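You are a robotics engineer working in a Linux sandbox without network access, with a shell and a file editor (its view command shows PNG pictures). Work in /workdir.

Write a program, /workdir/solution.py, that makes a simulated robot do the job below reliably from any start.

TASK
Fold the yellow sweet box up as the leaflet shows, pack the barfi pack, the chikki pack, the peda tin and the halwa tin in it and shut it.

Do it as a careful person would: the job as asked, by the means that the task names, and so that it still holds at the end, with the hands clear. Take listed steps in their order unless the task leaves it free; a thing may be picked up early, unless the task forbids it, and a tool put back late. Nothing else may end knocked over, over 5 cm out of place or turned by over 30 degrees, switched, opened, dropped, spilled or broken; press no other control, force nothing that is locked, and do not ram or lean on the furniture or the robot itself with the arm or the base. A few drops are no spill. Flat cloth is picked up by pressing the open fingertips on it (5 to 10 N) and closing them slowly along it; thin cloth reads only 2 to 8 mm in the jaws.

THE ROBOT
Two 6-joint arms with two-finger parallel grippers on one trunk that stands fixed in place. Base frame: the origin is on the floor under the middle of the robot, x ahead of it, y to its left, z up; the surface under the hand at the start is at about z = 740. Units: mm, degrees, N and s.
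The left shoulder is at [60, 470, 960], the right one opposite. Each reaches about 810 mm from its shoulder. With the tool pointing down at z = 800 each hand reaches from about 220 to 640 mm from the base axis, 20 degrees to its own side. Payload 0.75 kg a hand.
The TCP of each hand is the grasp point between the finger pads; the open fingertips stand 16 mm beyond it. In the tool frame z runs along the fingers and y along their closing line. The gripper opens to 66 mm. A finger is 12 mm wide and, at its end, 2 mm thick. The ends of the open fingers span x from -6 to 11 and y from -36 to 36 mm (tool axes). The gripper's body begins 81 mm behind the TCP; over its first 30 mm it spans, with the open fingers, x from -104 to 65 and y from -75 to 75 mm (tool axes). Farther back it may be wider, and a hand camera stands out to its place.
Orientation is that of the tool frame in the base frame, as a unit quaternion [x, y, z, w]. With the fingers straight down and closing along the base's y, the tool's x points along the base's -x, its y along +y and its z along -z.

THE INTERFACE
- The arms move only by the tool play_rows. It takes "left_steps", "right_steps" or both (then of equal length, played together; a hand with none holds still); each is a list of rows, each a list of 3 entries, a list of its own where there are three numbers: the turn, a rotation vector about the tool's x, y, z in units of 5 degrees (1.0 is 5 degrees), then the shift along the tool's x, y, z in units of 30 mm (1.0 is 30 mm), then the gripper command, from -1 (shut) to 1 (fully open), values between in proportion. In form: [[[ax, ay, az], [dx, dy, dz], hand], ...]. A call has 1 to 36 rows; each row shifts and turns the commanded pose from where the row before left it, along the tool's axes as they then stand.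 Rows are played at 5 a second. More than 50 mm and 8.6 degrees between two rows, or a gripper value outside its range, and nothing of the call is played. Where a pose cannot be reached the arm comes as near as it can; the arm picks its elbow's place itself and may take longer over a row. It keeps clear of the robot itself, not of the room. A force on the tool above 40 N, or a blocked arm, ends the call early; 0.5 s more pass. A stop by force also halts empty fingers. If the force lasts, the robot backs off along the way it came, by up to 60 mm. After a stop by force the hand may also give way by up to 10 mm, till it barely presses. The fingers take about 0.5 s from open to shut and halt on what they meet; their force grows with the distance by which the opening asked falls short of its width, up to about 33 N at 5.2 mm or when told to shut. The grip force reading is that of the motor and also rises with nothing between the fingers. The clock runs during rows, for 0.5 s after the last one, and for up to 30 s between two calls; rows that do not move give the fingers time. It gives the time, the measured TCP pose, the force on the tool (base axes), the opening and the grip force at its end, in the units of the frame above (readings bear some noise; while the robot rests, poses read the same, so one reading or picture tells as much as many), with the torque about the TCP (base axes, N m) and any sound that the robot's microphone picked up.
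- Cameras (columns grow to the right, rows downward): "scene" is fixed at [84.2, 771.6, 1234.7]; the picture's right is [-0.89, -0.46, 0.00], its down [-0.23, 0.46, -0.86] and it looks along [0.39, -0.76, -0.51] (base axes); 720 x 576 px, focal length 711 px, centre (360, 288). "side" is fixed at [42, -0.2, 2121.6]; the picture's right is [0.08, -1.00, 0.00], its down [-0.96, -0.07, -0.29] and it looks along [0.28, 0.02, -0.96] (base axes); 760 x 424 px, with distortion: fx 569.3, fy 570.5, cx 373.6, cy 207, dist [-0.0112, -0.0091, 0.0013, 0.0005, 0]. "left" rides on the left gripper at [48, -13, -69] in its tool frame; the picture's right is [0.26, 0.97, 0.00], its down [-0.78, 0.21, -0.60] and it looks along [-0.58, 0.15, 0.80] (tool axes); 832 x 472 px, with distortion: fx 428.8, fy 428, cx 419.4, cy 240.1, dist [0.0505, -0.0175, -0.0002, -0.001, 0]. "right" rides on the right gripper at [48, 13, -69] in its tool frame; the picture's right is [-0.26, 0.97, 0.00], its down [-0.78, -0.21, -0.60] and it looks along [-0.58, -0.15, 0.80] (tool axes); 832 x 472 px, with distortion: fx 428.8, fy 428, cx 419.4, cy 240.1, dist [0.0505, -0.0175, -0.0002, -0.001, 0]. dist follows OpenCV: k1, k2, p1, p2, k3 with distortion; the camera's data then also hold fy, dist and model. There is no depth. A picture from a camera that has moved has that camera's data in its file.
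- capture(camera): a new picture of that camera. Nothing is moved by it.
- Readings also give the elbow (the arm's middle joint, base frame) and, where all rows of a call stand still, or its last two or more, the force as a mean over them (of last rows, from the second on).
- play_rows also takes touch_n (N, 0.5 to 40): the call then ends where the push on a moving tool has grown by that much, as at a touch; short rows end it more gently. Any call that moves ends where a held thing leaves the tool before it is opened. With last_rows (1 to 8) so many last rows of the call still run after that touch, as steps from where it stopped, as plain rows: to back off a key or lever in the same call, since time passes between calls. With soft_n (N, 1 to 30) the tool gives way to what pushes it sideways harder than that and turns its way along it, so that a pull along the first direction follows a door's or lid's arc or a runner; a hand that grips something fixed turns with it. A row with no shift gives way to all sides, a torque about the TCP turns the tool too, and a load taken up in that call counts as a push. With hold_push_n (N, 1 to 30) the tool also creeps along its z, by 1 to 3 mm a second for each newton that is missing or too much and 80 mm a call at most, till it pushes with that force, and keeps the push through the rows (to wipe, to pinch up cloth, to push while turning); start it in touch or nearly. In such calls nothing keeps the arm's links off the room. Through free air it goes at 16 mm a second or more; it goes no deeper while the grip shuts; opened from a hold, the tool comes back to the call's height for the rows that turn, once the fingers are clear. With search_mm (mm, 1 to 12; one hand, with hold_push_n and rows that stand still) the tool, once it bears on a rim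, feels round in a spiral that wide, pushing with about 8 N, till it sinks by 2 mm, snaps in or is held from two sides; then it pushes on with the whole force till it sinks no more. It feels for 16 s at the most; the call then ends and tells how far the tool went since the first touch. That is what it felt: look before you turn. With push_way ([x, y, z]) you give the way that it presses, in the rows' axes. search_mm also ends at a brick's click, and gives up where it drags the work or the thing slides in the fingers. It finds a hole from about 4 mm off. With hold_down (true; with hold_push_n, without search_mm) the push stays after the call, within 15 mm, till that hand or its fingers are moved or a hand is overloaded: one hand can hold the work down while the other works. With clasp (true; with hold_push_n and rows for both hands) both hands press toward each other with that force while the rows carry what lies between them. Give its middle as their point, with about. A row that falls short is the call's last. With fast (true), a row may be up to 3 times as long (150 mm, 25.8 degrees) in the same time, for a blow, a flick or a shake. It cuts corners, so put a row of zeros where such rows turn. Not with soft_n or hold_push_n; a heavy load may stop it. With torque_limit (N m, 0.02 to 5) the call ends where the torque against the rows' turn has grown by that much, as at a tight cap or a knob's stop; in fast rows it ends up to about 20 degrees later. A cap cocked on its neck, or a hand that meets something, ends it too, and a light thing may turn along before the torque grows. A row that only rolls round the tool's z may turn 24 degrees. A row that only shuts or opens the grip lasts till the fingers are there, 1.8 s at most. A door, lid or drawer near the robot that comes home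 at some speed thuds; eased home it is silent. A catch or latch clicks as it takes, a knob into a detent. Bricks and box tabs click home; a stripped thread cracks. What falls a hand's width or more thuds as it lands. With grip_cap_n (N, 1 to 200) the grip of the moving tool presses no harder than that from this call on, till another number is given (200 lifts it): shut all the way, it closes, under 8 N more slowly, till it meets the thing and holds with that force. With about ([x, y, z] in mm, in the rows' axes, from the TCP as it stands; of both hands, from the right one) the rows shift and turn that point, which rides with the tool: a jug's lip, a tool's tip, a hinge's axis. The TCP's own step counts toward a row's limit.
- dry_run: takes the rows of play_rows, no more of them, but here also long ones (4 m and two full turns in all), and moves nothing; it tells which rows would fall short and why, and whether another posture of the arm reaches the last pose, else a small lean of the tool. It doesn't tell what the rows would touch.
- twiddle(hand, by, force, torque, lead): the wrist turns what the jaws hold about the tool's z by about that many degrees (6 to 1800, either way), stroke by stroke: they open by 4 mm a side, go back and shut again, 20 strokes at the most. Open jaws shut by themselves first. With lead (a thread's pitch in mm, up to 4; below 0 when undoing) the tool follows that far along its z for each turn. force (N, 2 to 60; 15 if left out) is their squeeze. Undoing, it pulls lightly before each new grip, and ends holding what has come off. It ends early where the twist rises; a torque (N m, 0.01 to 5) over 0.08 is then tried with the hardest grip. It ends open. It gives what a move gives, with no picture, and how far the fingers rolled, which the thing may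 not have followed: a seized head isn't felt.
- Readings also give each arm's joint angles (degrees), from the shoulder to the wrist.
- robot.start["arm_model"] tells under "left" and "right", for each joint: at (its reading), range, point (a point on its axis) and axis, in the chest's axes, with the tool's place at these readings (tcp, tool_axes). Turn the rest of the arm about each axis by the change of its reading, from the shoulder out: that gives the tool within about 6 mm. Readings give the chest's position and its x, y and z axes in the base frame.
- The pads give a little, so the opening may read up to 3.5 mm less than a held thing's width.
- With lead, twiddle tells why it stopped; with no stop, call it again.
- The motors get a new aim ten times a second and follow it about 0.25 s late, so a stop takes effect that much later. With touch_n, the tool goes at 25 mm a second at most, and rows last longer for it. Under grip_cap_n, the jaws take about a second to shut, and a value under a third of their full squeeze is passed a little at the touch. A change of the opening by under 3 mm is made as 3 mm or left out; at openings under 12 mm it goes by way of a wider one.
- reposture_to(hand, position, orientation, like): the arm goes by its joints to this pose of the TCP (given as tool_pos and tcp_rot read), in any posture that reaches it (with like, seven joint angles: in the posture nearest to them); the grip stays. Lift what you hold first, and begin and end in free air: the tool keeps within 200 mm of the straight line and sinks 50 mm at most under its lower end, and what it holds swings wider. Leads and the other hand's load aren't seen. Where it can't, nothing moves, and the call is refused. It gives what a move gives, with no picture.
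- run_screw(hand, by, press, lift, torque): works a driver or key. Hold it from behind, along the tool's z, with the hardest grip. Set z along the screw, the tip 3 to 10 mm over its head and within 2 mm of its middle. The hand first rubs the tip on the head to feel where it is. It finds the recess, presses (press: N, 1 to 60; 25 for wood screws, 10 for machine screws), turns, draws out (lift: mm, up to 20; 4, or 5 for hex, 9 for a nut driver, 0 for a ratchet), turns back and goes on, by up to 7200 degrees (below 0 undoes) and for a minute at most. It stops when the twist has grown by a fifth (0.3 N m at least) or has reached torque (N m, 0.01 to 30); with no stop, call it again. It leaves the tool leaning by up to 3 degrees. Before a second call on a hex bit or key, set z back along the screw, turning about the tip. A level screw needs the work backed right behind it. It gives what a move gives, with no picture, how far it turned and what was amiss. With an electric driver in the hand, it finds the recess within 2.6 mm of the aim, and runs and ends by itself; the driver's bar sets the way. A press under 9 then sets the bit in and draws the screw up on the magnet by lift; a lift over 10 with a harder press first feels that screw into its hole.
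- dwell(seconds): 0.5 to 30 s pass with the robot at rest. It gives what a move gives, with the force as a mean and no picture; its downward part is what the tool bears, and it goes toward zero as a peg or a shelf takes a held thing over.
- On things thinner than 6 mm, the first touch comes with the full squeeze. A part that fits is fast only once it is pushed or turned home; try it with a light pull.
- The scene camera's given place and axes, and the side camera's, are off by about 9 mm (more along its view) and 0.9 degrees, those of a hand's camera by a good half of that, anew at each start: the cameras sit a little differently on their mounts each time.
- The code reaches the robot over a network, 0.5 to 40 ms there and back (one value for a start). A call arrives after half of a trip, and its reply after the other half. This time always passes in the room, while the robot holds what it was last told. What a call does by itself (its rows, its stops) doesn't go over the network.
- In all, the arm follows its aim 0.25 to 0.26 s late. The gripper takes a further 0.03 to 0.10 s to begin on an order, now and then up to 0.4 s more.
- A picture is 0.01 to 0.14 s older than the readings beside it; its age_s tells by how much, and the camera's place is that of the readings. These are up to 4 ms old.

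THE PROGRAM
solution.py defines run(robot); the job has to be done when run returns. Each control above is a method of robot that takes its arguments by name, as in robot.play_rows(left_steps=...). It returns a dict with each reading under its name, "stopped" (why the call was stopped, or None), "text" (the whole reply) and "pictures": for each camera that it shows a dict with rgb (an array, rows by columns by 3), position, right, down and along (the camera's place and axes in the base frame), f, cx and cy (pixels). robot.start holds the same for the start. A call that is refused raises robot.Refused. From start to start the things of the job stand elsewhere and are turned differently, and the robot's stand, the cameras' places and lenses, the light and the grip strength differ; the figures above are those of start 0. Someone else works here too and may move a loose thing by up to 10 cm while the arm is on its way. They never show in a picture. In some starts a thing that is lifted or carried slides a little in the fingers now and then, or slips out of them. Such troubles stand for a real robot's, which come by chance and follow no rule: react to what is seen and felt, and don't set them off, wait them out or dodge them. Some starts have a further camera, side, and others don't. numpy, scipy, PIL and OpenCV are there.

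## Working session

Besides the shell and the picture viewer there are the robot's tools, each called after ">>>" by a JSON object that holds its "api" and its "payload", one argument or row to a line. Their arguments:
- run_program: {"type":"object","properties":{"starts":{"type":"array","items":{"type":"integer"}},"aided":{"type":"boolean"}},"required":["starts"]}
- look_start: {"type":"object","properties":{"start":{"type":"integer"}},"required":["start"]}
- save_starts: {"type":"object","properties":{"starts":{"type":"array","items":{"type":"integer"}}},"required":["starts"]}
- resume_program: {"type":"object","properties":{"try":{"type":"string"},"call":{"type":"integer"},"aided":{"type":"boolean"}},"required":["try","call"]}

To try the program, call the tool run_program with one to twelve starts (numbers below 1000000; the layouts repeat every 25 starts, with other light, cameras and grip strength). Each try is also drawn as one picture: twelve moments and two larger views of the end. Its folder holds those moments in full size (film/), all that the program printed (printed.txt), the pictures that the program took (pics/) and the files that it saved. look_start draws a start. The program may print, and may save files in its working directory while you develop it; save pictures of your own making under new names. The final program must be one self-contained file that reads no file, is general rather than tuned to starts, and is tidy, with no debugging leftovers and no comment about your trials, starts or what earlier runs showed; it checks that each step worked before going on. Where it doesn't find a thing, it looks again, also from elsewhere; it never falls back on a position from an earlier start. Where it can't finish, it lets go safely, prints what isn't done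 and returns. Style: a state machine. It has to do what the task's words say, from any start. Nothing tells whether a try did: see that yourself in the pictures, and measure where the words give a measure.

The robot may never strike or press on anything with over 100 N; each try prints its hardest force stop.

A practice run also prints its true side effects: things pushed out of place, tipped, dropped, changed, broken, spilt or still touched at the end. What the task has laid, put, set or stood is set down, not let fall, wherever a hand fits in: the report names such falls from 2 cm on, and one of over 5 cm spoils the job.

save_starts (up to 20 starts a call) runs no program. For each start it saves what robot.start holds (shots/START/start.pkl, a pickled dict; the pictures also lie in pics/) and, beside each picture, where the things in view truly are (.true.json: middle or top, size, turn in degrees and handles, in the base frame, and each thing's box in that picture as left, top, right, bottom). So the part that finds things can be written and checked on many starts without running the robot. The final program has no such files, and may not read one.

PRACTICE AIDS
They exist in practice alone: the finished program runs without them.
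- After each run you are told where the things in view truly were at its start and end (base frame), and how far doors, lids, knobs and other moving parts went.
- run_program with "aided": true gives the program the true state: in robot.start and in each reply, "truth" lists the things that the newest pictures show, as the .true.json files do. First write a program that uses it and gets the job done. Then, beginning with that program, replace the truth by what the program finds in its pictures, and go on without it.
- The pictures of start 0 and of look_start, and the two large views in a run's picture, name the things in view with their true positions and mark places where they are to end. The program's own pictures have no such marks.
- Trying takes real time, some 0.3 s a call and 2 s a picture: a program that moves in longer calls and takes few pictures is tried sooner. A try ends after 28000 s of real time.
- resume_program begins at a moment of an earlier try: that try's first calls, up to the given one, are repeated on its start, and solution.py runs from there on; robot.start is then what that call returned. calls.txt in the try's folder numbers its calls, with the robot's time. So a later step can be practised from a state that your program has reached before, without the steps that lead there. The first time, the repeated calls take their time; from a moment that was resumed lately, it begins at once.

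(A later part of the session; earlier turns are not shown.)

```bash
cd /workdir; ls; wc -l src/*.py; cat src/i_job.py
```

```text
__pycache__
dev
pics
runs
shots
solution.py
src
start0
v
    72 src/a_geom.py
   174 src/b_arm.py
   212 src/c_rig.py
    74 src/d_box.py
   267 src/e_vision.py
   101 src/f_eyes.py
   421 src/g_hands.py
   134 src/h_porter.py
   456 src/i_job.py
  1911 total


# ---------------------------------------------------------------- the job

MIDDLE = np.array([400.0, 0.0, TABLE])
FOR_WALLS, FOR_LID, FOR_PACKING = (397, -30), (400, -60), (370, 15)     # where the box is worked on: x, and y towards the lid
SIDES = {"near": -1, "far": 1}
BERTHS = ((35, -16, 0), (-36, -17, 0), (30, 37, 90), (-30, 37, 90))     # x, y and heading of each sweet in the box


class Job:
    """The states of the job. Each one does one thing, looks at what came of it and returns the state to go on with."""

    def __init__(self, robot):
        self.rig = Rig(robot)
        self.eyes = Eyes(self.rig)
        self.sweets = list_sweets()
        self.hands = self.porter = self.table_ends = None
        self.state = self.find_blank
        self.tries, self.doubts, self.last_seen, self.fold_to, self.locked = Counter(), {}, {}, {}, ()

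    def work(self):
        stops = 0
        while self.state:
            try:
                if stops:
                    self.recover(stops)
                    stops = 0
                self.state = self.state()
            except Stopped:
                stops += 1

    def attempt(self, what, limit):
        """Counts a try, and returns how many went before it."""
        self.tries[what] += 1
        if self.tries[what] > limit:
            raise Trouble("could not " + what)
        return self.tries[what] - 1

    def recover(self, stops):
        self.attempt("move the arms freely", 40)
        if "other arm" in self.rig.reply["text"]:
            self.rig.shrink_back(self.rig.upper_first()[stops % 3 == 0])
        self.withdraw()
        if self.porter:
            self.look()

    def withdraw(self):
        """Sets down what is held, and takes one hand after the other away from the work."""
        for sweet in self.sweets:
            if sweet.held_by:
                self.porter.set_down(sweet)
        for hand in self.rig.upper_first():
            if self.hands:
                self.hands.let_go(hand)
            self.stand_aside([hand])

    def stand_aside(self, hands):
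        self.rig.rise(hands, 190)
        self.rig.travel({hand: Spot((380, -370 * SIGN[hand], TABLE + 230), DOWN, 66) for hand in hands})

    # ------------------------------------------------------------ looking

    def expect(self, name, angle, doubt):
        """Notes what the next move should make of a crease, and returns its angle so far."""
        before, self.hands.angles[name], self.doubts[name] = self.hands.angles[name], angle, doubt
        return before

    def look(self):
        """Looks at the box from both ends and from the side, and finds its place and the angles of its creases."""
        hands, eyes = self.hands, self.eyes
        lengthwise = hands.frame.local(hands.surface())[:, 1]
        targets = {hands.front: min(lengthwise.min() + 130, 20), hands.back: max(lengthwise.max() - 130, -20)}
        hands.part()
        self.rig.travel({hand: eyes.spot(hand, hands.frame.place((0, y, 20)), -90 * SIGN[hand], 38, 340) for hand, y in targets.items()})
        fit = self.fit([eyes.take(name) for name in (*HANDS, "scene")])
        if fit.agreement < 0.75:
            self.stand_aside(HANDS)
            fit = max(fit, self.fit([eyes.take(name) for name in (*HANDS, "scene")]), key=lambda fit: fit.agreement)
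        hands.frame, hands.angles = fit.box()
        hands.angles.update({name: 88.0 for name in EARS if hands.angles[name] > 55})      # folded in, they hardly show
        if hands.angles["back"] + hands.angles["lid"] < 150:
            hands.angles["flap"] = min(hands.angles["flap"], 63.0)                         # a free flap springs back
        self.doubts = {name: 40.0 for name in EARS if hands.angles[PANELS[name][0]] > 45}
        if fit.agreement < 0.6:
            self.attempt("make out the box", 4)
            self.look()
        self.last_seen = dict(hands.angles)

    def fit(self, views):
        """The box as the views show it: as expected, else pushed out of place, else folded otherwise, else as last seen."""
        best, expected = None, self.hands.angles
        for angles, frame_doubt, least, enough in ((expected, (8, 8, 4), 2.0, 0.88), (expected, (45, 45, 15), 2.0, 0.88),
                                                   (expected, (20, 20, 8), 20.0, 0.8), (self.last_seen, (45, 45, 15), 2.0, 0.88),
                                                   (self.last_seen, (45, 45, 15), 15.0, 0.88)):
            fit = Fit(views, best.box()[0] if best else self.hands.frame, angles, frame_doubt,
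                      {name: self.doubts.get(name, least) if angles is expected else least for name in CREASES if name not in self.locked})
            fit.search()
            fit.refine()
            if not best or fit.agreement > best.agreement + 0.04:
                best = fit
            if best.agreement > enough:
                break
        return best

    def in_box(self, place):
        return bool(np.all(np.abs(self.hands.frame.local(np.r_[place, 0])[:2]) < (68, 56))) and self.hands.angles["front"] > 60

    def peer(self, sweet, place, distance):
        """What a hand's camera finds of the sweet when it looks at that place."""
        hand, inside = hand_for(sweet.place if sweet.place is not None and abs(place[1]) < 130 else place), self.in_box(place)
        target = np.r_[place, TABLE + 12]
        away = shoulder(hand) - target
        bearing = np.degrees(np.arctan2(away[1], away[0]))
        sights = [(bearing + turn, slope, distance + more) for slope in ((12, 20) if inside else (35, 20, 50))
                  for more in (0, 60) for turn in (0, 30, -30, 60, -60, 90, -90, 120, -120, 150, -150)]
        box = self.hands.surface() - target
        box = box[box[:, 2] > 20]

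        def blocked(sight):
            way = sin(sight[1]) * heading(sight[0]) + cos(sight[1]) * UP
            return not inside and bool(np.any(np.linalg.norm(np.cross(box, way), axis=1) < sweet.radius + 5))

        sight = self.rig.choose(hand, lambda sight: [self.eyes.spot(hand, target, *sight)], sorted(sights, key=blocked),
                                [self.porter.obstacles(None), self.rig.aimed(other(hand)).points()])
        self.hands.approach(hand, self.eyes.spot(hand, target, *sight))
        return sweet.finds(self.eyes.take(hand), CARD * inside)

    def likely_places(self, sweet):
        if sweet.place is not None:
            yield sweet.place, 200
        self.stand_aside(HANDS)
        for miss, pose in sweet.finds(self.eyes.take("scene"))[:2]:
            if miss < 12:
                yield pose[:2], 200
        yield self.hands.frame.origin[:2], 260
        for y, x in itertools.product((360, -360, 150, -150), (340, 520, 680)):
            yield np.array([x, y], float), 330

    def locate(self, sweet):
        """Finds the sweet from close by: where it was, else where the fixed camera shows it, else anywhere on the table."""
        for place, distance in self.likely_places(sweet):
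            for _ in range(3):
                finds = self.peer(sweet, place, distance)
                if not finds or finds[0][0] > (9 if distance < 250 else 20):
                    break
                miss, pose = finds[0]
                if miss < (6 if self.in_box(place) else 3) and np.linalg.norm(pose[:2] - place) < 30:
                    sweet.place, sweet.yaw, sweet.viewed, sweet.packed = pose[:2], pose[2], True, self.in_box(pose[:2])
                    return
                place, distance = pose[:2], 200
        raise Trouble("could not find the " + sweet.name)

    # ------------------------------------------------------------ keeping the place of work in order

    def station(self, place):
        return Frame(place[0], place[1] * self.hands.frame.lid_side, 0.0, self.hands.frame.lid_side)

    def intrusions(self, sweet, places):
        """How far the sweet, at each of these places, would reach into the room that the box and the fingers along its edges need."""
        hands, walls, rolled = self.hands, self.station(FOR_WALLS), {"front": 90, "top": 90, "inner": 90}
        zones = [(surface(self.station(FOR_PACKING), {**rolled, "near wing": 90, "far wing": 90, "flap": 55}), 15)]
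        if hands.angles["flap"] < 48:
            zones += [(surface(self.station(FOR_LID), rolled), 38)]
        if hands.angles["front"] < 60:
            zones += [(surface(walls, {"lid": 90}), 38), (surface(walls, {}), 15)]
            zones += [(surface(hands.frame.towards(walls, part), {}), 4) for part in np.linspace(0.1, 0.9, 9)]
        return np.max([sweet.radius + margin - cdist(places, points[:, :2]).min(1) for points, margin in zones], axis=0)

    def in_the_way(self, sweet):
        return not sweet.packed and self.intrusions(sweet, [sweet.place])[0] > 0

    def put_by(self, sweet):
        """Takes the sweet to a free place beside the work, no further out than the table is known to go."""
        side = np.sign(sweet.place[1])
        places = np.array([(x, side * y) for x in range(290, 560, 15) for y in np.arange(self.table_ends[side], 245, -12)])
        places = places[cdist(places, [each.place for each in self.sweets if each is not sweet]).min(1) > 85]
        costs = 30 * np.maximum(self.intrusions(sweet, places) + 8, 0) + cdist(places, [sweet.place, (440, 330 * side)]).sum(1)
        goals = []
        for place in places[np.argsort(costs)[:40]]:
            if len(goals) < 3 and all(np.linalg.norm(place - goal) > 40 for goal, _ in goals):
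                goals.append((place, None))
        leans = [(0, 0)] + [(along, across) for lean in (8, 16, 24, 32) for along in (lean, -lean) for across in (0, 6, -6)]
        plan = (self.porter.plan(sweet, goals, leans, 0.0)
                or self.porter.plan(sweet, goals, [(along, 0) for along in (38, -38, 44, -44)], 0.0, 10, -3.0))
        if plan:
            self.porter.carry(sweet, plan)
        else:
            self.porter.draw_in(sweet, np.array([400, side * self.table_ends[side]]))

    def settled(self, station):
        """True if the box stands at that station with no sweet in its way; else does one thing about it."""
        hands, goal = self.hands, self.station(station)
        for sweet in self.sweets:
            if self.in_the_way(sweet) and self.tries["clear the " + sweet.name] < 3:
                self.attempt("clear the " + sweet.name, 3)
                self.locate(sweet)
                if self.in_the_way(sweet):
                    self.put_by(sweet)
                    self.locate(sweet)
                self.look()
                return False
        move, slack = (hands.slide, (10, 10, 4)) if hands.angles["front"] > 80 else (hands.drag, (12, 20, 6))
        leniency = 1 + self.tries["bring the box to its place of work"] / 12
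        if np.all(np.abs([*(hands.frame.origin - goal.origin)[:2], hands.frame.yaw]) < leniency * np.array(slack)):
            return True
        self.attempt("bring the box to its place of work", 20)
        move(goal)
        hands.frame = goal
        self.look()
        return False

    def prised(self, hand, names, point, out, length, held_at, enough=12):
        """True if these creases stand open enough for a finger to get behind the flap; else prises it up."""
        if sum(self.hands.angles[name] for name in names) > enough:
            return True
        tilts = (2.1, 1.3, 2.1, 2.9, 0.5)
        tilt = tilts[self.attempt("prise up the " + names[0], 9) % len(tilts)]
        for name in names:
            self.expect(name, 24 / len(names), 12)
        self.hands.hold(other(hand), 0, held_at, (28, 22) if self.locked else (40, 34, 28))
        self.hands.prise(hand, Crease(self.hands.frame, point, out, length), tilt)
        self.look()
        return False

    def inner_wall_prised(self):
        return self.hands.angles["front"] > 12 or self.prised(self.hands.front, ["inner", "top"], (0, -125.5), (0, -1), 51.5, 100)

    def fold(self, hand, name, crease, rest, first_to, *how):
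        """Folds a flap over so that it comes to rest at about the angle 'rest'; further than before, if it fell short."""
        self.attempt("fold the " + name, 5)
        angle = self.expect(name, rest, 30)
        to = min(self.fold_to[name] + 1.3 * (rest - angle), 172) if name in self.fold_to and angle > rest - 20 else first_to
        self.fold_to[name] = to
        self.hands.fold(hand, crease, angle, to, *how)

    # ------------------------------------------------------------ states

    def find_blank(self):
        def blank_in(views):
            fits = [min((Fit(views, Frame(*MIDDLE[:2], yaw, lid_side), {}, (70, 70, 25), {}) for yaw in (-60, 0, 60)), key=Fit.search)
                    for lid_side in (1, -1)]
            return max((fit.refine() for fit in fits), key=lambda fit: fit.agreement)

        more = 25 * self.attempt("find the flat box", 4)
        self.stand_aside(HANDS)
        best = blank_in([self.eyes.take("scene", (3, 0.3))])
        if best.agreement < 0.65:
            self.rig.travel({hand: self.eyes.spot(hand, MIDDLE, -90 * SIGN[hand], 38, 420 - more) for hand in HANDS})
            best = blank_in([self.eyes.take(hand, (8, 3)) for hand in HANDS])
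        if best.agreement < 0.65:
            return self.find_blank
        frame = best.box()[0]
        if cos(frame.yaw) < 0:
            frame = Frame(*frame.origin[:2], wrap(frame.yaw + 180), -frame.lid_side)
        self.hands = Hands(self.rig, frame)
        return self.calibrate

    def calibrate(self):
        """Pictures of the flat blank from many sides tell how far the arms and cameras are off their readings."""
        rig, eyes, frame, sightings = self.rig, self.eyes, self.hands.frame, []
        for hand in HANDS:
            for spot in eyes.survey(hand, frame, 14):
                rig.travel({hand: spot})
                seen = sighting(eyes.take(hand, (15, 4)), frame)
                if seen:
                    sightings.append((hand, rig.arms[hand].q, *seen))
            self.stand_aside([hand])
        view = eyes.take("scene", (3, 0.3))
        check = Fit([view], frame, {}, (40, 40, 15), {})
        check.search()
        moved = np.linalg.norm(check.refine().box()[0].origin - frame.origin) > 4 and self.tries["find the flat box"] < 3
        if moved or min(sum(seen[0] == hand for seen in sightings) for hand in HANDS) < 8:
            return self.find_blank
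        self.hands.frame = eyes.calibrate(sightings, frame, view)
        return self.find_sweets

    def find_sweets(self):
        view = self.eyes.take("scene")
        self.porter = Porter(self.hands, self.eyes, self.sweets, find_leaflet(view))
        for sweet in self.sweets:
            sweet.place = next((pose[:2] for miss, pose in sweet.finds(view) if miss < 12), None)
        return self.view_sweets

    def view_sweets(self):
        for sweet in self.sweets:
            if not sweet.viewed:
                self.locate(sweet)
        self.table_ends = {side: max(350, *(side * sweet.place[1] for sweet in self.sweets)) for side in (-1, 1)}
        self.look()
        return self.fold_sides

    def fold_sides(self):
        hands = self.hands
        if not (self.settled(FOR_WALLS) and self.inner_wall_prised()
                and all(self.prised(hands.front, [name + " side"], (81.6 * side, -45), (side, 0), 51, 58) for name, side in SIDES.items())):
            return self.fold_sides
        low = {name + " side": side for name, side in SIDES.items() if hands.angles[name + " side"] < 86}
        if not low:
            return self.fold_ears
        hands.hold(hands.back, 0, 45)
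        for name, side in low.items():
            self.fold(hands.front, name, Crease(hands.frame, (81.6 * side, -25), (side, 0), 51), 91, 157, (-10, -15, -20, -25), 8, 9)
        self.look()
        return self.fold_sides

    def fold_ears(self):
        for side, end in (("far", "front"), ("near", "front"), ("near", "back"), ("far", "back")):
            name = "%s %s ear" % (side, end)
            if self.hands.angles[name] < 55:
                if self.settled(FOR_WALLS):
                    self.attempt("fold the " + name, 4)
                    self.expect(name, 88, 40)
                    self.hands.fold_ear(SIDES[side], 1 if end == "back" else -1)
                    self.look()
                return self.fold_ears
        return self.roll_front

    def roll_front(self):
        hands = self.hands
        if hands.angles["front"] > 84 and (self.rig.clicks or self.tries["lock the front wall"] > 3):
            self.locked = ("front", "top", "inner", "near front ear", "far front ear")
            hands.angles.update(dict.fromkeys(self.locked, 90.0))
            return self.fold_back
        if min(hands.angles[name] for name in EARS) < 55:
            return self.fold_ears
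        for name, side in SIDES.items():
            angle = hands.angles[name + " side"]
            if not 80 < angle < 90.5 and self.tries["set the %s side" % name] < 2 + self.tries["lock the front wall"]:
                if self.settled(FOR_WALLS):
                    self.attempt("set the %s side" % name, 9)
                    self.expect(name + " side", SIDE_ANGLE, 6)
                    hands.unbrace(hands.back, hands.brace(hands.back, side, SIDE_ANGLE + (6 if angle < 85 else -2)))
                    self.look()
                return self.roll_front
        if self.settled(FOR_WALLS) and self.inner_wall_prised():
            self.attempt("lock the front wall", 7)
            self.rig.clicks = 0
            try:
                hands.roll()
                hands.seat()
            finally:
                for name, sprung in (("front", 52), ("top", 25), ("inner", 80)):
                    self.expect(name, 90 if self.rig.clicks else sprung, 30)
            self.look()
        return self.roll_front

    def fold_back(self):
        """The back wall is folded up, and laid back with the lid so that the wings can be creased against the table."""
        hands = self.hands
        if hands.angles["flap"] > 44 and hands.angles["back"] < 9:
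            return self.fold_wings
        if self.settled(FOR_LID) and (hands.angles["back"] > 6 or self.prised(hands.back, ["flap"], (0, 255.6), (0, 1), 42.2, 28, 18)):
            self.attempt("fold the back wall", 5)
            try:
                hands.swing_lid(True)
            finally:
                self.expect("back", 4, 12)
                self.expect("flap", 58, 30)
            self.look()
        return self.fold_back

    def fold_wings(self):
        hands = self.hands
        wings = {name + " wing": side for name, side in SIDES.items()}
        low = [name for name in wings if hands.angles[name] < 90.5 - 1.5 * self.tries["fold the " + name]]
        high = [name for name in wings if hands.angles[name] > 100 and self.tries["ease the " + name] < 3]
        if not low and not high and hands.angles["flap"] > 48:
            return self.raise_lid
        if (self.settled(FOR_LID) and all(self.prised(hands.back, [name], (77.1 * wings[name], 204), (wings[name], 0), 42.5, 28) for name in low)
                and self.prised(hands.back, ["flap"], (0, 255.6), (0, 1), 42.2, 28)):
            hands.hold(hands.front, 0, 140, (28, 22, 34))
            for name in low + high:
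                crease = Crease(hands.frame, (77.1 * wings[name], 208), (wings[name], 0), 42.5)
                if name in low:
                    self.fold(hands.back, name, crease, 96, 156, (10, 15, 20, 25), 8, 5)
                self.expect(name, 95, 20)
                hands.ease(hands.back, crease, 95 if name in low else 90 - 8 * self.attempt("ease the " + name, 3))
            if hands.angles["flap"] <= 48:
                self.fold(hands.back, "flap", Crease(hands.frame, (0, 255.6), (0, 1), 42.2), 58, 112, (0, -8, 8, -16, 16), 3, 4)
            self.look()
        return self.fold_wings

    def raise_lid(self):
        if self.hands.angles["back"] > 18:
            return self.pack
        if self.settled(FOR_PACKING):
            self.attempt("raise the lid", 4)
            try:
                self.hands.raise_lid(not any(sweet.packed for sweet in self.sweets))
            finally:
                self.expect("back", 30, 15)
                self.expect("lid", 2 + self.hands.angles["lid"] / 2, 6)
            self.look()
        return self.raise_lid

    def pack(self):
        for sweet, (x, y, turn) in zip(self.sweets, BERTHS):
            if not sweet.packed:
                self.locate(sweet)
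                if not sweet.packed:
                    self.attempt("pack the " + sweet.name, 7)
                    frame = self.hands.frame
                    plan = self.porter.plan(sweet, [(frame.place((x, y, 0))[:2], frame.yaw + turn)],
                                            [(along, 0) for along in (0, -8, 8, -16, 16, -24, 24)], CARD)
                    self.stand_aside([other(hand_for(sweet.place))])
                    if plan:
                        self.porter.carry(sweet, plan, frame.axes @ (0, -9 * (y > 0), 0))      # past the ears, which may lean in
                    else:
                        self.put_by(sweet)
                    self.look()
                return self.pack
        return self.shut

    def shut(self):
        angles = self.hands.angles
        if angles["back"] > 84 and angles["back"] + angles["lid"] > 176:
            self.stand_aside(HANDS)
            return None
        if angles["back"] <= 18:
            return self.raise_lid
        if not self.settled(FOR_PACKING):
            return self.shut
        if angles["flap"] < 42:
            self.attempt("fold the flap again", 3)
            try:
                self.hands.swing_lid(False)
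            finally:
                for name, sprung, doubt in (("back", 10, 30), ("lid", 25, 30), ("flap", 58, 3)):
                    self.expect(name, sprung, doubt)
            self.look()
        else:
            self.attempt("shut the lid", 4)
            try:
                self.hands.shut()
            finally:
                for name in ("back", "lid", "flap"):
                    self.expect(name, 90, 30)
            self.rig.wait(5)
            self.look()
        return self.shut


def run(robot):
    job = Job(robot)
    try:
        job.work()
    except (Trouble, robot.Refused) as trouble:
        print("Stopped in the step '%s': %s." % (job.state.__name__.replace("_", " "), trouble))
        print("Not packed: %s. The box is not shut." % (", ".join(sweet.name for sweet in job.sweets if not sweet.packed) or "nothing"))
        try:
            job.withdraw()
        except (Stopped, robot.Refused):
            print("The hands could not be taken clear.")
    else:
        print("The box is folded, packed and shut.")
```

```bash
cd /workdir; cat src/a_geom.py src/b_arm.py
```

```text
import itertools
import re
from collections import Counter

import cv2
import numpy as np
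from scipy.optimize import least_squares
from scipy.spatial.distance import cdist
from scipy.spatial.transform import Rotation

TABLE = 740.0
HANDS = ("left", "right")
SIGN = {"left": -1, "right": 1}
DOWN = np.diag([-1.0, 1.0, -1.0])
UP = np.array([0.0, 0.0, 1.0])
BENCH = 177.0           # the hands keep ahead of this x, clear of the robot's own stand
LEAFLET = 580.0         # and, over the box, short of the leaflet, which slopes back from beyond this x


class Trouble(Exception):
    """The job cannot go on."""


class Stopped(Exception):
    """The robot broke off a move."""


def other(hand):
    return HANDS[1 - HANDS.index(hand)]


# ---------------------------------------------------------------- geometry

def rot_y(a):
    c, s = cos(a), sin(a)
    return np.array([[c, 0, s], [0, 1, 0], [-s, 0, c]])


def rot_z(a):
    c, s = cos(a), sin(a)
    return np.array([[c, -s, 0], [s, c, 0], [0, 0, 1]])


def rot(vector):
    """Rotation matrix of a rotation vector in degrees."""
    return cv2.Rodrigues(np.radians(np.asarray(vector, float)))[0]


def rot_vector(matrix):
    return np.degrees(Rotation.from_matrix(matrix).as_rotvec())


def cos(a):
    return np.cos(np.radians(a))


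def sin(a):
    return np.sin(np.radians(a))


def heading(a):
    return np.array([cos(a), sin(a), 0.0])


def wrap(a):
    return (a + 180.0) % 360.0 - 180.0


def attitude(lean_x, lean_y, facing):
    """Fingers down, the body leaning towards +x and +y, the camera side at the bearing 'facing'."""
    return rot([-lean_y, lean_x, 0]) @ rot_z(facing - 180.0) @ DOWN


# ---------------------------------------------------------------- arms

UPPER, FORE, TO_TCP, TO_TIP = 305.94, 300.0, 199.7, 215.7
STIFFNESS = np.array([130.0, 250.0, 230.0, 35.0, 80.0, 15.0])       # N m per radian
# An arm's errors: joint offsets (6), camera shift (3) and turn (3), sag per N m (4), shoulder shift (3) and tilt (2).
ARM_DOUBT = np.repeat([3.0, 5.0, 0.5, 0.2, 2.0, 0.4], [6, 3, 3, 4, 3, 2])

# The hand as boxes (low and high corner) in tool axes, from the point between the fingertips.
HAND_BOXES = np.array([[(-30, -75, -122), (24, 75, -92)],           # rail
                       [(20, -28, -102), (66, 28, -74)],            # camera
                       [(-104, -28, -156), (-30, 28, -104)],        # housing
                       [(-33, -33, -245), (33, 33, -122)]], float)  # motor and wrist
# A finger's sections: distance from its end, half width, inner and outer face.
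FINGER = np.array([(0, 6, 0, 2), (20, 12, 2, 11), (40, 18, 3.5, 21), (55, 25, 5, 26), (70, 30, 6, 29), (92, 24, 8, 29)], float)


def finger_points(opening, side, sections=FINGER):
    return np.array([(x * half, side * (opening / 2 + y), -back) for back, half, inner, outer in sections
                     for x in (-1, 1) for y in (inner, outer)])


def hand_points(opening):
    """Points spread over the hand's outside, in tool axes."""
    points = [finger_points(opening, -1), finger_points(opening, 1)]
    for low, high in HAND_BOXES:
        grid = [np.linspace(a, b, int((b - a) / 30) + 2) for a, b in zip(low, high)]
        points.append(np.stack(np.meshgrid(*grid), -1).reshape(-1, 3))
    return np.vstack(points)


def distance_to_hand(points, tip, tool, opening):
    """Distance of each point from a hand at that pose; 0 or less inside it."""
    p = (points - tip) @ tool
    middle, half = HAND_BOXES.mean(1), (HAND_BOXES[:, 1] - HAND_BOXES[:, 0]) / 2
    gaps = np.abs(p[:, None] - middle) - half
    body = (np.linalg.norm(np.maximum(gaps, 0), axis=2) + np.minimum(gaps.max(2), 0)).min(1)
    back, across = -p[:, 2], np.abs(p[:, 1]) - opening / 2
    width, inner, outer = (np.interp(back, FINGER[:, 0], FINGER[:, k]) for k in (1, 2, 3))
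    gaps = np.c_[np.abs(p[:, 0]) - width, np.maximum(inner - across, across - outer), np.maximum(-back, back - 92)]
    return np.minimum(body, np.linalg.norm(np.maximum(gaps, 0), axis=1) + np.minimum(gaps.max(1), 0))


def shoulder(hand):
    return np.array([60.0, -470.0 * SIGN[hand], 960.0])


def forward(hand, q):
    """Wrist point, tool axes, elbow point and joint axes at the joint angles q."""
    s = SIGN[hand]
    waist = rot_z(s * q[0])
    elbow = shoulder(hand) + waist @ rot_y(q[1]) @ [60.0, 0, 300.0]
    fore = waist @ rot_y(q[1] + q[2])
    rolled = fore @ rot_z(s * q[3])
    tool = rolled @ rot_y(q[4]) @ rot_z(s * q[5])
    axes = np.array([[0, 0, s], waist[:, 1], waist[:, 1], s * fore[:, 2], rolled[:, 1], s * tool[:, 2]])
    return elbow + FORE * fore[:, 2], tool, elbow, axes


def inverse(hand, wrist, tool, near=None):
    """Joint angles for a wrist point and tool axes; a point too far off is pulled into reach."""
    s = SIGN[hand]
    d = wrist - shoulder(hand)
    length = np.linalg.norm(d)
    bearing, slope = np.degrees(np.arctan2(d[1], d[0])), np.degrees(np.arccos(d[2] / length))
    length = np.clip(length, 60.0, UPPER + FORE - 4)
    upper = slope - np.degrees(np.arccos((UPPER ** 2 + length ** 2 - FORE ** 2) / (2 * UPPER * length)))
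    fore = slope + np.degrees(np.arccos((FORE ** 2 + length ** 2 - UPPER ** 2) / (2 * FORE * length)))
    w = (rot_z(bearing) @ rot_y(fore)).T @ tool
    q = np.array([s * bearing, upper - 11.31, fore - upper + 11.31,
                  s * np.degrees(np.arctan2(w[1, 2], w[0, 2])),
                  np.degrees(np.arccos(np.clip(w[2, 2], -1, 1))),
                  s * np.degrees(np.arctan2(w[2, 1], -w[2, 0]))])
    if near is not None:
        other = np.r_[q[:3], wrap(q[3] + 180), -q[4], wrap(q[5] + 180)]
        if np.abs(other - near).sum() < np.abs(q - near).sum():
            return other
    return q


def joint_room(q):
    """How far the joints are from their ends, from the stretched arm and from the straight wrist."""
    return min(2 * (68 - q[1]), q[2] - 28, 168 - abs(q[3]), 1.5 * (q[4] - 10), 1.5 * (120 - q[4]), 1.5 * (170 - abs(q[5])))


def gravity_torque(hand, q):
    wrist, tool, elbow, axes = forward(hand, q)
    top = shoulder(hand)
    moments = [0.8 * (elbow - top) / 2 + 0.7 * ((elbow + wrist) / 2 - top) + wrist + 90 * tool[:, 2] - top,
               0.7 * (wrist - elbow) / 2 + wrist + 90 * tool[:, 2] - elbow, 90 * tool[:, 2], 90 * tool[:, 2]]
    return np.array([0.0] + [9.81e-3 * (m[0] * a[1] - m[1] * a[0]) for m, a in zip(moments, axes[1:5])] + [0.0])


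class Arm:
    """One arm: what it reads, where it truly is, and the rows that bring its fingertips to a pose."""

    def __init__(self, hand, reading):
        self.hand = hand
        self.errors = np.zeros(len(ARM_DOUBT))
        self.lead_up = np.array([0.12, -0.16, 0.18, 0.13, 0.07, 0.3])
        self.lead_down = np.array([-0.12, -1.58, -0.6, -0.17, -0.29, -0.3])
        self.going_up = np.zeros(6, bool)
        self.run = np.zeros(6)          # how far each joint has gone since it last turned back
        self.opening = reading[hand + "_width"]
        self.read(reading)
        self.adopt()
        self.commanded = (self.read_tcp, self.read_tool)

    def read(self, reading):
        listed = np.array(reading[self.hand + "_joint angles"], float)[[0, 1, 3, 4, 5, 6]]
        self.read_tool = Rotation.from_quat(reading[self.hand + "_tcp_rot"]).as_matrix()
        self.read_tcp = np.array(reading[self.hand + "_tool_pos"], float)
        self.q = listed
        self.width = reading[self.hand + "_width"]
        self.squeeze = reading[self.hand + "_gripper_force"]
        self.force = np.array(reading[self.hand + "_wrist_force"], float)

    def adopt(self):
        """After a stop the robot holds the arm where it is: take the command that would do that for the present one."""
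        self.commanded = self.command(self.q, (self.lead_up + self.lead_down) / 2)
        self.aim, self.push = self.q.copy(), np.zeros(3)
        self.lost = True                # the command is only known roughly, until the arm is sent to a pose outright

    def command(self, q, lead):
        """The TCP pose to ask for so that the joints, led by that much and sagging under the arm's weight, come to q."""
        sag = (0, 0.15, 0.1, 0.8, 0.24, 0) * (gravity_torque(self.hand, q) - (0, 6.5, 3.3, 0, 0, 0))
        wrist, tool, _, _ = forward(self.hand, q + lead - sag)
        return wrist + TO_TCP * tool[:, 2], tool

    def deviation(self, q, errors):
        return errors[:6] + np.r_[0, errors[12:16], 0] * gravity_torque(self.hand, q)

    def wrist(self, q, errors):
        """True wrist point and tool axes at these joint readings."""
        wrist, tool, _, _ = forward(self.hand, q + self.deviation(q, errors))
        top, tilt = shoulder(self.hand), rot([*errors[19:21], 0])
        return top + errors[16:19] + tilt @ (wrist - top), tilt @ tool

    def tip(self, q):
        """True place of the point between the fingertips, and the true tool axes."""
        wrist, tool = self.wrist(q, self.errors)
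        return wrist + TO_TIP * tool[:, 2], tool

    def joints_for(self, tip, tool, near=None):
        top, tilt = shoulder(self.hand), rot([*self.errors[19:21], 0])
        wrist = top + tilt.T @ (tip - TO_TIP * tool[:, 2] - top - self.errors[16:19])
        true = inverse(self.hand, wrist, tilt.T @ tool, near)
        return true - self.deviation(true - self.errors[:6], self.errors)

    def strain(self, q, force):
        """How far the soft joints must be commanded past q for the fingertips to push with that force."""
        wrist, tool, elbow, axes = forward(self.hand, q)
        levers = wrist + TO_TIP * tool[:, 2] - np.array([shoulder(self.hand)] * 2 + [elbow] + [wrist] * 3)
        return np.degrees(np.cross(axes, levers) @ force / 1000 / STIFFNESS)

    def row(self, q, opening, push):
        """The row that takes the joints on to q, leading each by what its friction holds it back."""
        strain = self.strain(q, push)
        change = np.where(np.abs(q - self.aim) > 0.03, q - self.aim, strain - self.strain(q, self.push))
        going_up = np.where(np.abs(change) > 0.03, change > 0, self.going_up)
        self.run = np.where(going_up == self.going_up, self.run, 0) + np.abs(q - self.aim)
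        self.going_up = going_up
        (old_tcp, old_tool), (tcp, tool) = self.commanded, self.command(q, np.where(going_up, self.lead_up, self.lead_down) + strain)
        shift, turn = old_tool.T @ (tcp - old_tcp), rot_vector(old_tool.T @ tool)
        part = 1 / max(1.0, np.linalg.norm(shift) / 49, np.linalg.norm(turn) / 8.5)
        self.commanded = (old_tcp + old_tool @ shift * part, old_tool @ rot(turn * part))
        self.aim, self.opening, self.push = q, opening, push
        return [(turn * part / 5).tolist(), (shift * part / 30).tolist(), float(np.clip(opening / 33.0 - 1, -1, 1))]

    def learn(self, gain):
        """After a move through free air, correct the leads by what the joints have missed."""
        miss = np.clip(self.aim - self.q, -1.0, 1.0) * np.where(self.run > 1.5, gain, 0.0)
        self.lead_up = self.lead_up + miss * np.where(self.going_up, 1.0, 0.6)
        self.lead_down = self.lead_down + miss * np.where(self.going_up, 0.6, 1.0)
```

```bash
cd /workdir; cat src/c_rig.py src/d_box.py
```

```text
class Spot:
    """Where a hand is to be: the point between its fingertips, its axes, its opening and its push (N)."""

    def __init__(self, tip, tool, opening, push=(0.0, 0.0, 0.0)):
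        self.tip, self.tool, self.opening = np.asarray(tip, float), tool, float(opening)
        self.push = np.asarray(push, float)

    def but(self, shift=(0, 0, 0), opening=None, push=None):
        return Spot(self.tip + shift, self.tool, self.opening if opening is None else opening,
                    self.push if push is None else push)

    def towards(self, end, part):
        turn = rot_vector(self.tool.T @ end.tool)
        return Spot(self.tip + (end.tip - self.tip) * part, self.tool @ rot(turn * part),
                    self.opening + (end.opening - self.opening) * part, self.push + (end.push - self.push) * part)

    def rows_to(self, end, step):
        turn = np.linalg.norm(rot_vector(self.tool.T @ end.tool))
        return int(max(np.linalg.norm(end.tip - self.tip) / step, turn / 5, np.linalg.norm(end.push - self.push) / 8,
                       abs(end.opening - self.opening) / 25)) + 1

    def points(self):
        return self.tip + hand_points(self.opening) @ self.tool.T

    def distance(self, points):
        return distance_to_hand(points, self.tip, self.tool, self.opening).min()


class Rig:
    """Both arms: moves them through spots and keeps their readings."""

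    def __init__(self, robot):
        self.robot = robot
        self.reply, self.clicks = robot.start, 0
        self.arms = {hand: Arm(hand, robot.start) for hand in HANDS}

    def aimed(self, hand):
        arm = self.arms[hand]
        return Spot(*arm.tip(arm.aim), arm.opening, arm.push)

    def actual(self, hand):
        arm = self.arms[hand]
        return Spot(*arm.tip(arm.q), arm.width)

    def line_steps(self, paths, step):
        """Joint angles, opening and push, row by row, for hands that pass through their spots in time together."""
        spots = {hand: [self.aimed(hand)] + list(path) for hand, path in paths.items()}
        steps = {hand: [] for hand in paths}
        for k in range(max(len(path) for path in paths.values())):
            legs = {hand: (path[min(k, len(path) - 1)], path[min(k + 1, len(path) - 1)]) for hand, path in spots.items()}
            count = max(start.rows_to(end, step) for start, end in legs.values())
            for hand, (start, end) in legs.items():
                arm = self.arms[hand]
                for i in range(1, count + 1):
                    spot = start.towards(end, i / count)
                    q = arm.joints_for(spot.tip, spot.tool, steps[hand][-1][0] if steps[hand] else arm.aim)
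                    steps[hand].append((q, spot.opening, spot.push))
        return steps

    def joint_steps(self, hand, spot, swerve):
        """The same for a hand whose joints all turn evenly, except that it keeps its height, keeps off the stand
        and swerves that far to its own side."""
        arm, start = self.arms[hand], self.aimed(hand)
        change = arm.joints_for(spot.tip, spot.tool) - arm.aim
        count = int(max(np.linalg.norm(spot.tip - start.tip) / 30, np.abs(change[3:]).sum() / 7, np.abs(change[:3]).sum() / 4)) + 1
        count, steps = count + swerve // 15, []
        for part in np.arange(1, count + 1) / count:
            q = arm.aim + change * part
            passed, bow = Spot(*arm.tip(q), spot.opening), sin(180 * part)
            shift = np.array([max(0.0, BENCH + 30 * bow - passed.points()[:, 0].min()), -SIGN[hand] * swerve * bow,
                              max(0.0, min(start.tip[2], spot.tip[2]) - passed.tip[2])])
            steps.append((arm.joints_for(passed.tip + shift, passed.tool, q) if np.abs(shift).max() > 1 else q, spot.opening, spot.push))
        return steps

    def steps_past(self, hand, spot):
        """Joint steps that swerve no more than it takes to keep off the other hand."""
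        resting = self.aimed(other(hand)).points()
        least = min(12.0, spot.distance(resting) - 3, self.aimed(hand).distance(resting) - 3)
        for swerve in (0, 30, 60, 90):
            steps = self.joint_steps(hand, spot, swerve)
            if all(Spot(*self.arms[hand].tip(q), opening).distance(resting) > least for q, opening, _ in steps):
                break
        return steps

    def play(self, steps, free=False, loaded=False, **options):
        """Plays the steps. Card that slips from between the fingers stops the robot too: unless loaded, it goes on from there."""
        count, done = max(len(path) for path in steps.values()) + 1, 0
        while done < count:
            rows = {hand + "_steps": [self.arms[hand].row(*path[min(i, len(path) - 1)])
                                      for i in range(done, min(count, done + 36))] for hand, path in steps.items()}
            self.note(self.robot.play_rows(**rows, **options))
            why = self.reply["stopped"] or ("out of reach" in self.reply["text"] and "a pose was out of reach")
            if not why:
                done += 36
                continue
            holding = {hand: [(arm.aim, arm.opening, arm.push)] for hand, arm in self.arms.items() if hand not in steps and arm.push.any()}
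            for arm in self.arms.values():
                arm.adopt()
            slip = re.search(r"row (\d+).*held thing left", why)
            if loaded or not slip:
                raise Stopped(why)
            if holding:
                self.play(holding)
            done = min(done + int(slip[1]), count - 1)
        for hand in steps:
            if free and not self.arms[hand].lost:
                self.arms[hand].learn(0.3)

    def move(self, paths, step=20.0, **options):
        self.play(self.line_steps(paths, step), **options)

    def go(self, hand, *spots, **options):
        self.move({hand: spots}, **options)

    def sink(self, hand, most):
        """Push down harder, by so many newtons at most, till the hand is as low as it was sent; True if it gets there."""
        spot = self.aimed(hand)
        for more in range(3, most + 1, 3):
            if self.actual(hand).tip[2] > spot.tip[2] + 0.5:
                self.go(hand, spot.but(push=spot.push - more * UP))
        return self.actual(hand).tip[2] < spot.tip[2] + 3

    def rise(self, hands, height):
        """Stop pushing, then go straight up until the fingertips are that high above the table."""
        spots = {hand: self.aimed(hand).but(push=(0, 0, 0)) for hand in hands}
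        paths = {hand: [spot, spot.but(UP * (TABLE + height - spot.tip[2]))] for hand, spot in spots.items()
                 if spot.tip[2] < TABLE + height - 5}
        if paths:
            self.move(paths)

    def upper_first(self):
        return sorted(HANDS, key=lambda hand: -self.actual(hand).tip[2])

    def shrink_back(self, hand):
        """Straight away from the other hand: arms that are too close may move in no other way."""
        own, others = (spot.tip - 150 * spot.tool[:, 2] for spot in (self.actual(hand), self.actual(other(hand))))
        way = np.maximum(own - others, (-np.inf, -np.inf, 0))
        self.go(hand, self.actual(hand).but(29 * way / np.linalg.norm(way), self.arms[hand].opening), step=15)

    def travel(self, spots):
        """Through free air, joint by joint."""
        self.play({hand: self.joint_steps(hand, spot, 0) if len(spots) > 1 else self.steps_past(hand, spot)
                   for hand, spot in spots.items()}, free=True)
        for hand in spots:
            arm = self.arms[hand]
            if arm.lost:
                tcp, tool = arm.commanded
                self.note(self.robot.reposture_to(hand=hand, position=tcp.tolist(),
                                                  orientation=Rotation.from_matrix(tool).as_quat().tolist()))
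                arm.lost = False

    def room(self, hand, spots, others=(), enough=-np.inf):
        """The least that the spots leave to the joints' ends, the table, the other things and the stand, which the robot
        guards by its readings."""
        arm, least, q = self.arms[hand], np.inf, np.zeros(6)
        for spot in spots:
            points, q = spot.points(), q + wrap(arm.joints_for(spot.tip, spot.tool) - q)
            wrist, tool, _, _ = forward(hand, q)
            as_read = wrist + TO_TIP * tool[:, 2] + (points - spot.tip) @ spot.tool @ tool.T
            least = min(least, joint_room(q), points[48:, 2].min() - TABLE - 8, points[:, 0].min() - BENCH + 7,
                        as_read[:, 0].min() - BENCH, *(spot.distance(body) - 5 for body in others))
            if least <= enough:
                break
        return least

    def choose(self, hand, spots_for, choices, others=None, least=-np.inf, ample=12.0):
        """The earliest of the choices whose spots leave ample room, else the one that leaves most, if that is enough."""
        others = [self.aimed(other(hand)).points()] if others is None else others
        best = (least, None)
        for choice in choices:
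            room = self.room(hand, spots_for(choice), others, best[0])
            if room > best[0]:
                best = (room, choice)
            if room > ample:
                break
        return best[1]

    def wait(self, seconds):
        self.note(self.robot.dwell(seconds=seconds))

    def note(self, reply):
        self.reply = reply
        self.clicks += reply["text"].count("click")
        for arm in self.arms.values():
            arm.read(reply)


class Frame:
    """The box's frame on the table: x across it away from the robot, y towards the lid, z up."""

    def __init__(self, x, y, yaw, lid_side):
        self.origin = np.array([x, y, TABLE])
        self.yaw, self.lid_side = yaw, lid_side
        self.axes = rot_z(yaw) @ np.diag([1.0, lid_side, 1.0])

    def place(self, points):
        return self.origin + np.asarray(points, float) @ self.axes.T

    def local(self, points):
        return (points - self.origin) @ self.axes

    def towards(self, end, part):
        x, y, _ = self.origin + (end.origin - self.origin) * part
        return Frame(x, y, self.yaw + (end.yaw - self.yaw) * part, self.lid_side)

    def tool(self, lean_x, lean_y, facing):
        return rot_z(self.yaw) @ attitude(lean_x, lean_y * self.lid_side, facing * self.lid_side)

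    def spot(self, point, pose, opening=0.0, push=(0, 0, 0)):
        return Spot(self.place(point), self.tool(*pose), opening, self.axes @ push)


# ---------------------------------------------------------------- the box

def mirrored(outline):
    return [(-x, y) for x, y in outline]


def whole(half):
    return half + mirrored(half)[::-1]


def list_panels():
    """Each panel's parent, a point of its crease, the way out from the crease, and its outline on the flat blank."""
    panels = {
        "base": (None, (0, 0), (1, 0), whole([(81.6, -71.6), (81.6, 71.6)])),
        "front": ("base", (0, -71.6), (0, -1), whole([(83.1, -71.6), (83.1, -122.6)])),
        "top": ("front", (0, -122.6), (0, -1), whole([(78.2, -122.6), (78.2, -129.4)])),
        "inner": ("top", (0, -129.4), (0, -1),
                  whole([(78, -129.4), (75, -176.7), (61, -176.7), (59.5, -179.8), (28.5, -179.8), (27, -176.7)])),
        "back": ("base", (0, 71.6), (0, 1), whole([(80.6, 71.6), (80.6, 122.6)])),
        "lid": ("back", (0, 122.6), (0, 1), whole([(77.1, 122.6), (77.1, 255.6)])),
        "flap": ("lid", (0, 255.6), (0, 1), whole([(72, 255.6), (60, 297.8)]))}
    for name, s in (("far", 1), ("near", -1)):
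        for part, parent, (x, y), (dx, dy), outline in (
                ("side", "base", (81.6, 0), (1, 0), [(81.6, -68.2), (132.6, -68.2), (132.6, 68.2), (81.6, 68.2)]),
                ("front ear", name + " side", (107, -68.2), (0, -1),
                 [(84.3, -68.2), (84.3, -126.8), (120, -126.8), (130, -107), (130, -68.2)]),
                ("back ear", name + " side", (107, 68.2), (0, 1),
                 [(84.3, 68.2), (84.3, 125.3), (120, 125.3), (130, 106), (130, 68.2)]),
                ("wing", "lid", (77.1, 204), (1, 0),
                 [(77.1, 127.8), (88, 131.5), (99, 141), (110, 157), (119.4, 176), (119.4, 232), (77.1, 248.3)])):
            panels[name + " " + part] = (parent, (s * x, y), (s * dx, dy), outline if s > 0 else mirrored(outline))
    return panels


PANELS = list_panels()
CREASES = [name for name in PANELS if name != "base"]
EARS = [name for name in PANELS if name.endswith("ear")]
CARD = 3.0
SLOT = [(26.7, -65.8), (63.2, -65.8), (63.2, -61.3), (26.7, -61.3)]


def folded(angles):
    """For each panel, the turn and the shift that take it from the flat blank to its place in the box's frame."""
    places = {}
    for name, (parent, point, out, _) in PANELS.items():
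        turn, shift = places[parent] if parent else (np.eye(3), np.zeros(3))
        pivot = np.array([*point, CARD / 2])
        own = rot(np.array([out[1], -out[0], 0.0]) * angles.get(name, 0.0))
        places[name] = (turn @ own, shift + turn @ (pivot - own @ pivot))
    return places


def rim(outline, step):
    """Points along an outline on the flat blank."""
    corners = np.array(outline, float)
    points = [np.linspace(a, b, int(np.linalg.norm(b - a) / step) + 1, endpoint=False)
              for a, b in zip(corners, np.roll(corners, -1, 0))]
    return np.c_[np.vstack(points), np.full(sum(map(len, points)), CARD / 2)]


def spread(name):
    """Points all over a panel, on the flat blank."""
    points = rim(PANELS[name][3], 12.0)
    return np.vstack([points.mean(0) + (points - points.mean(0))[::step] / step for step in (1, 2, 4)])


SPREADS = {name: spread(name) for name in PANELS}


def surface(frame, angles):
    """Points all over the box, in the base frame."""
    return frame.place(np.vstack([SPREADS[name] @ turn.T + shift for name, (turn, shift) in folded(angles).items()]))
```

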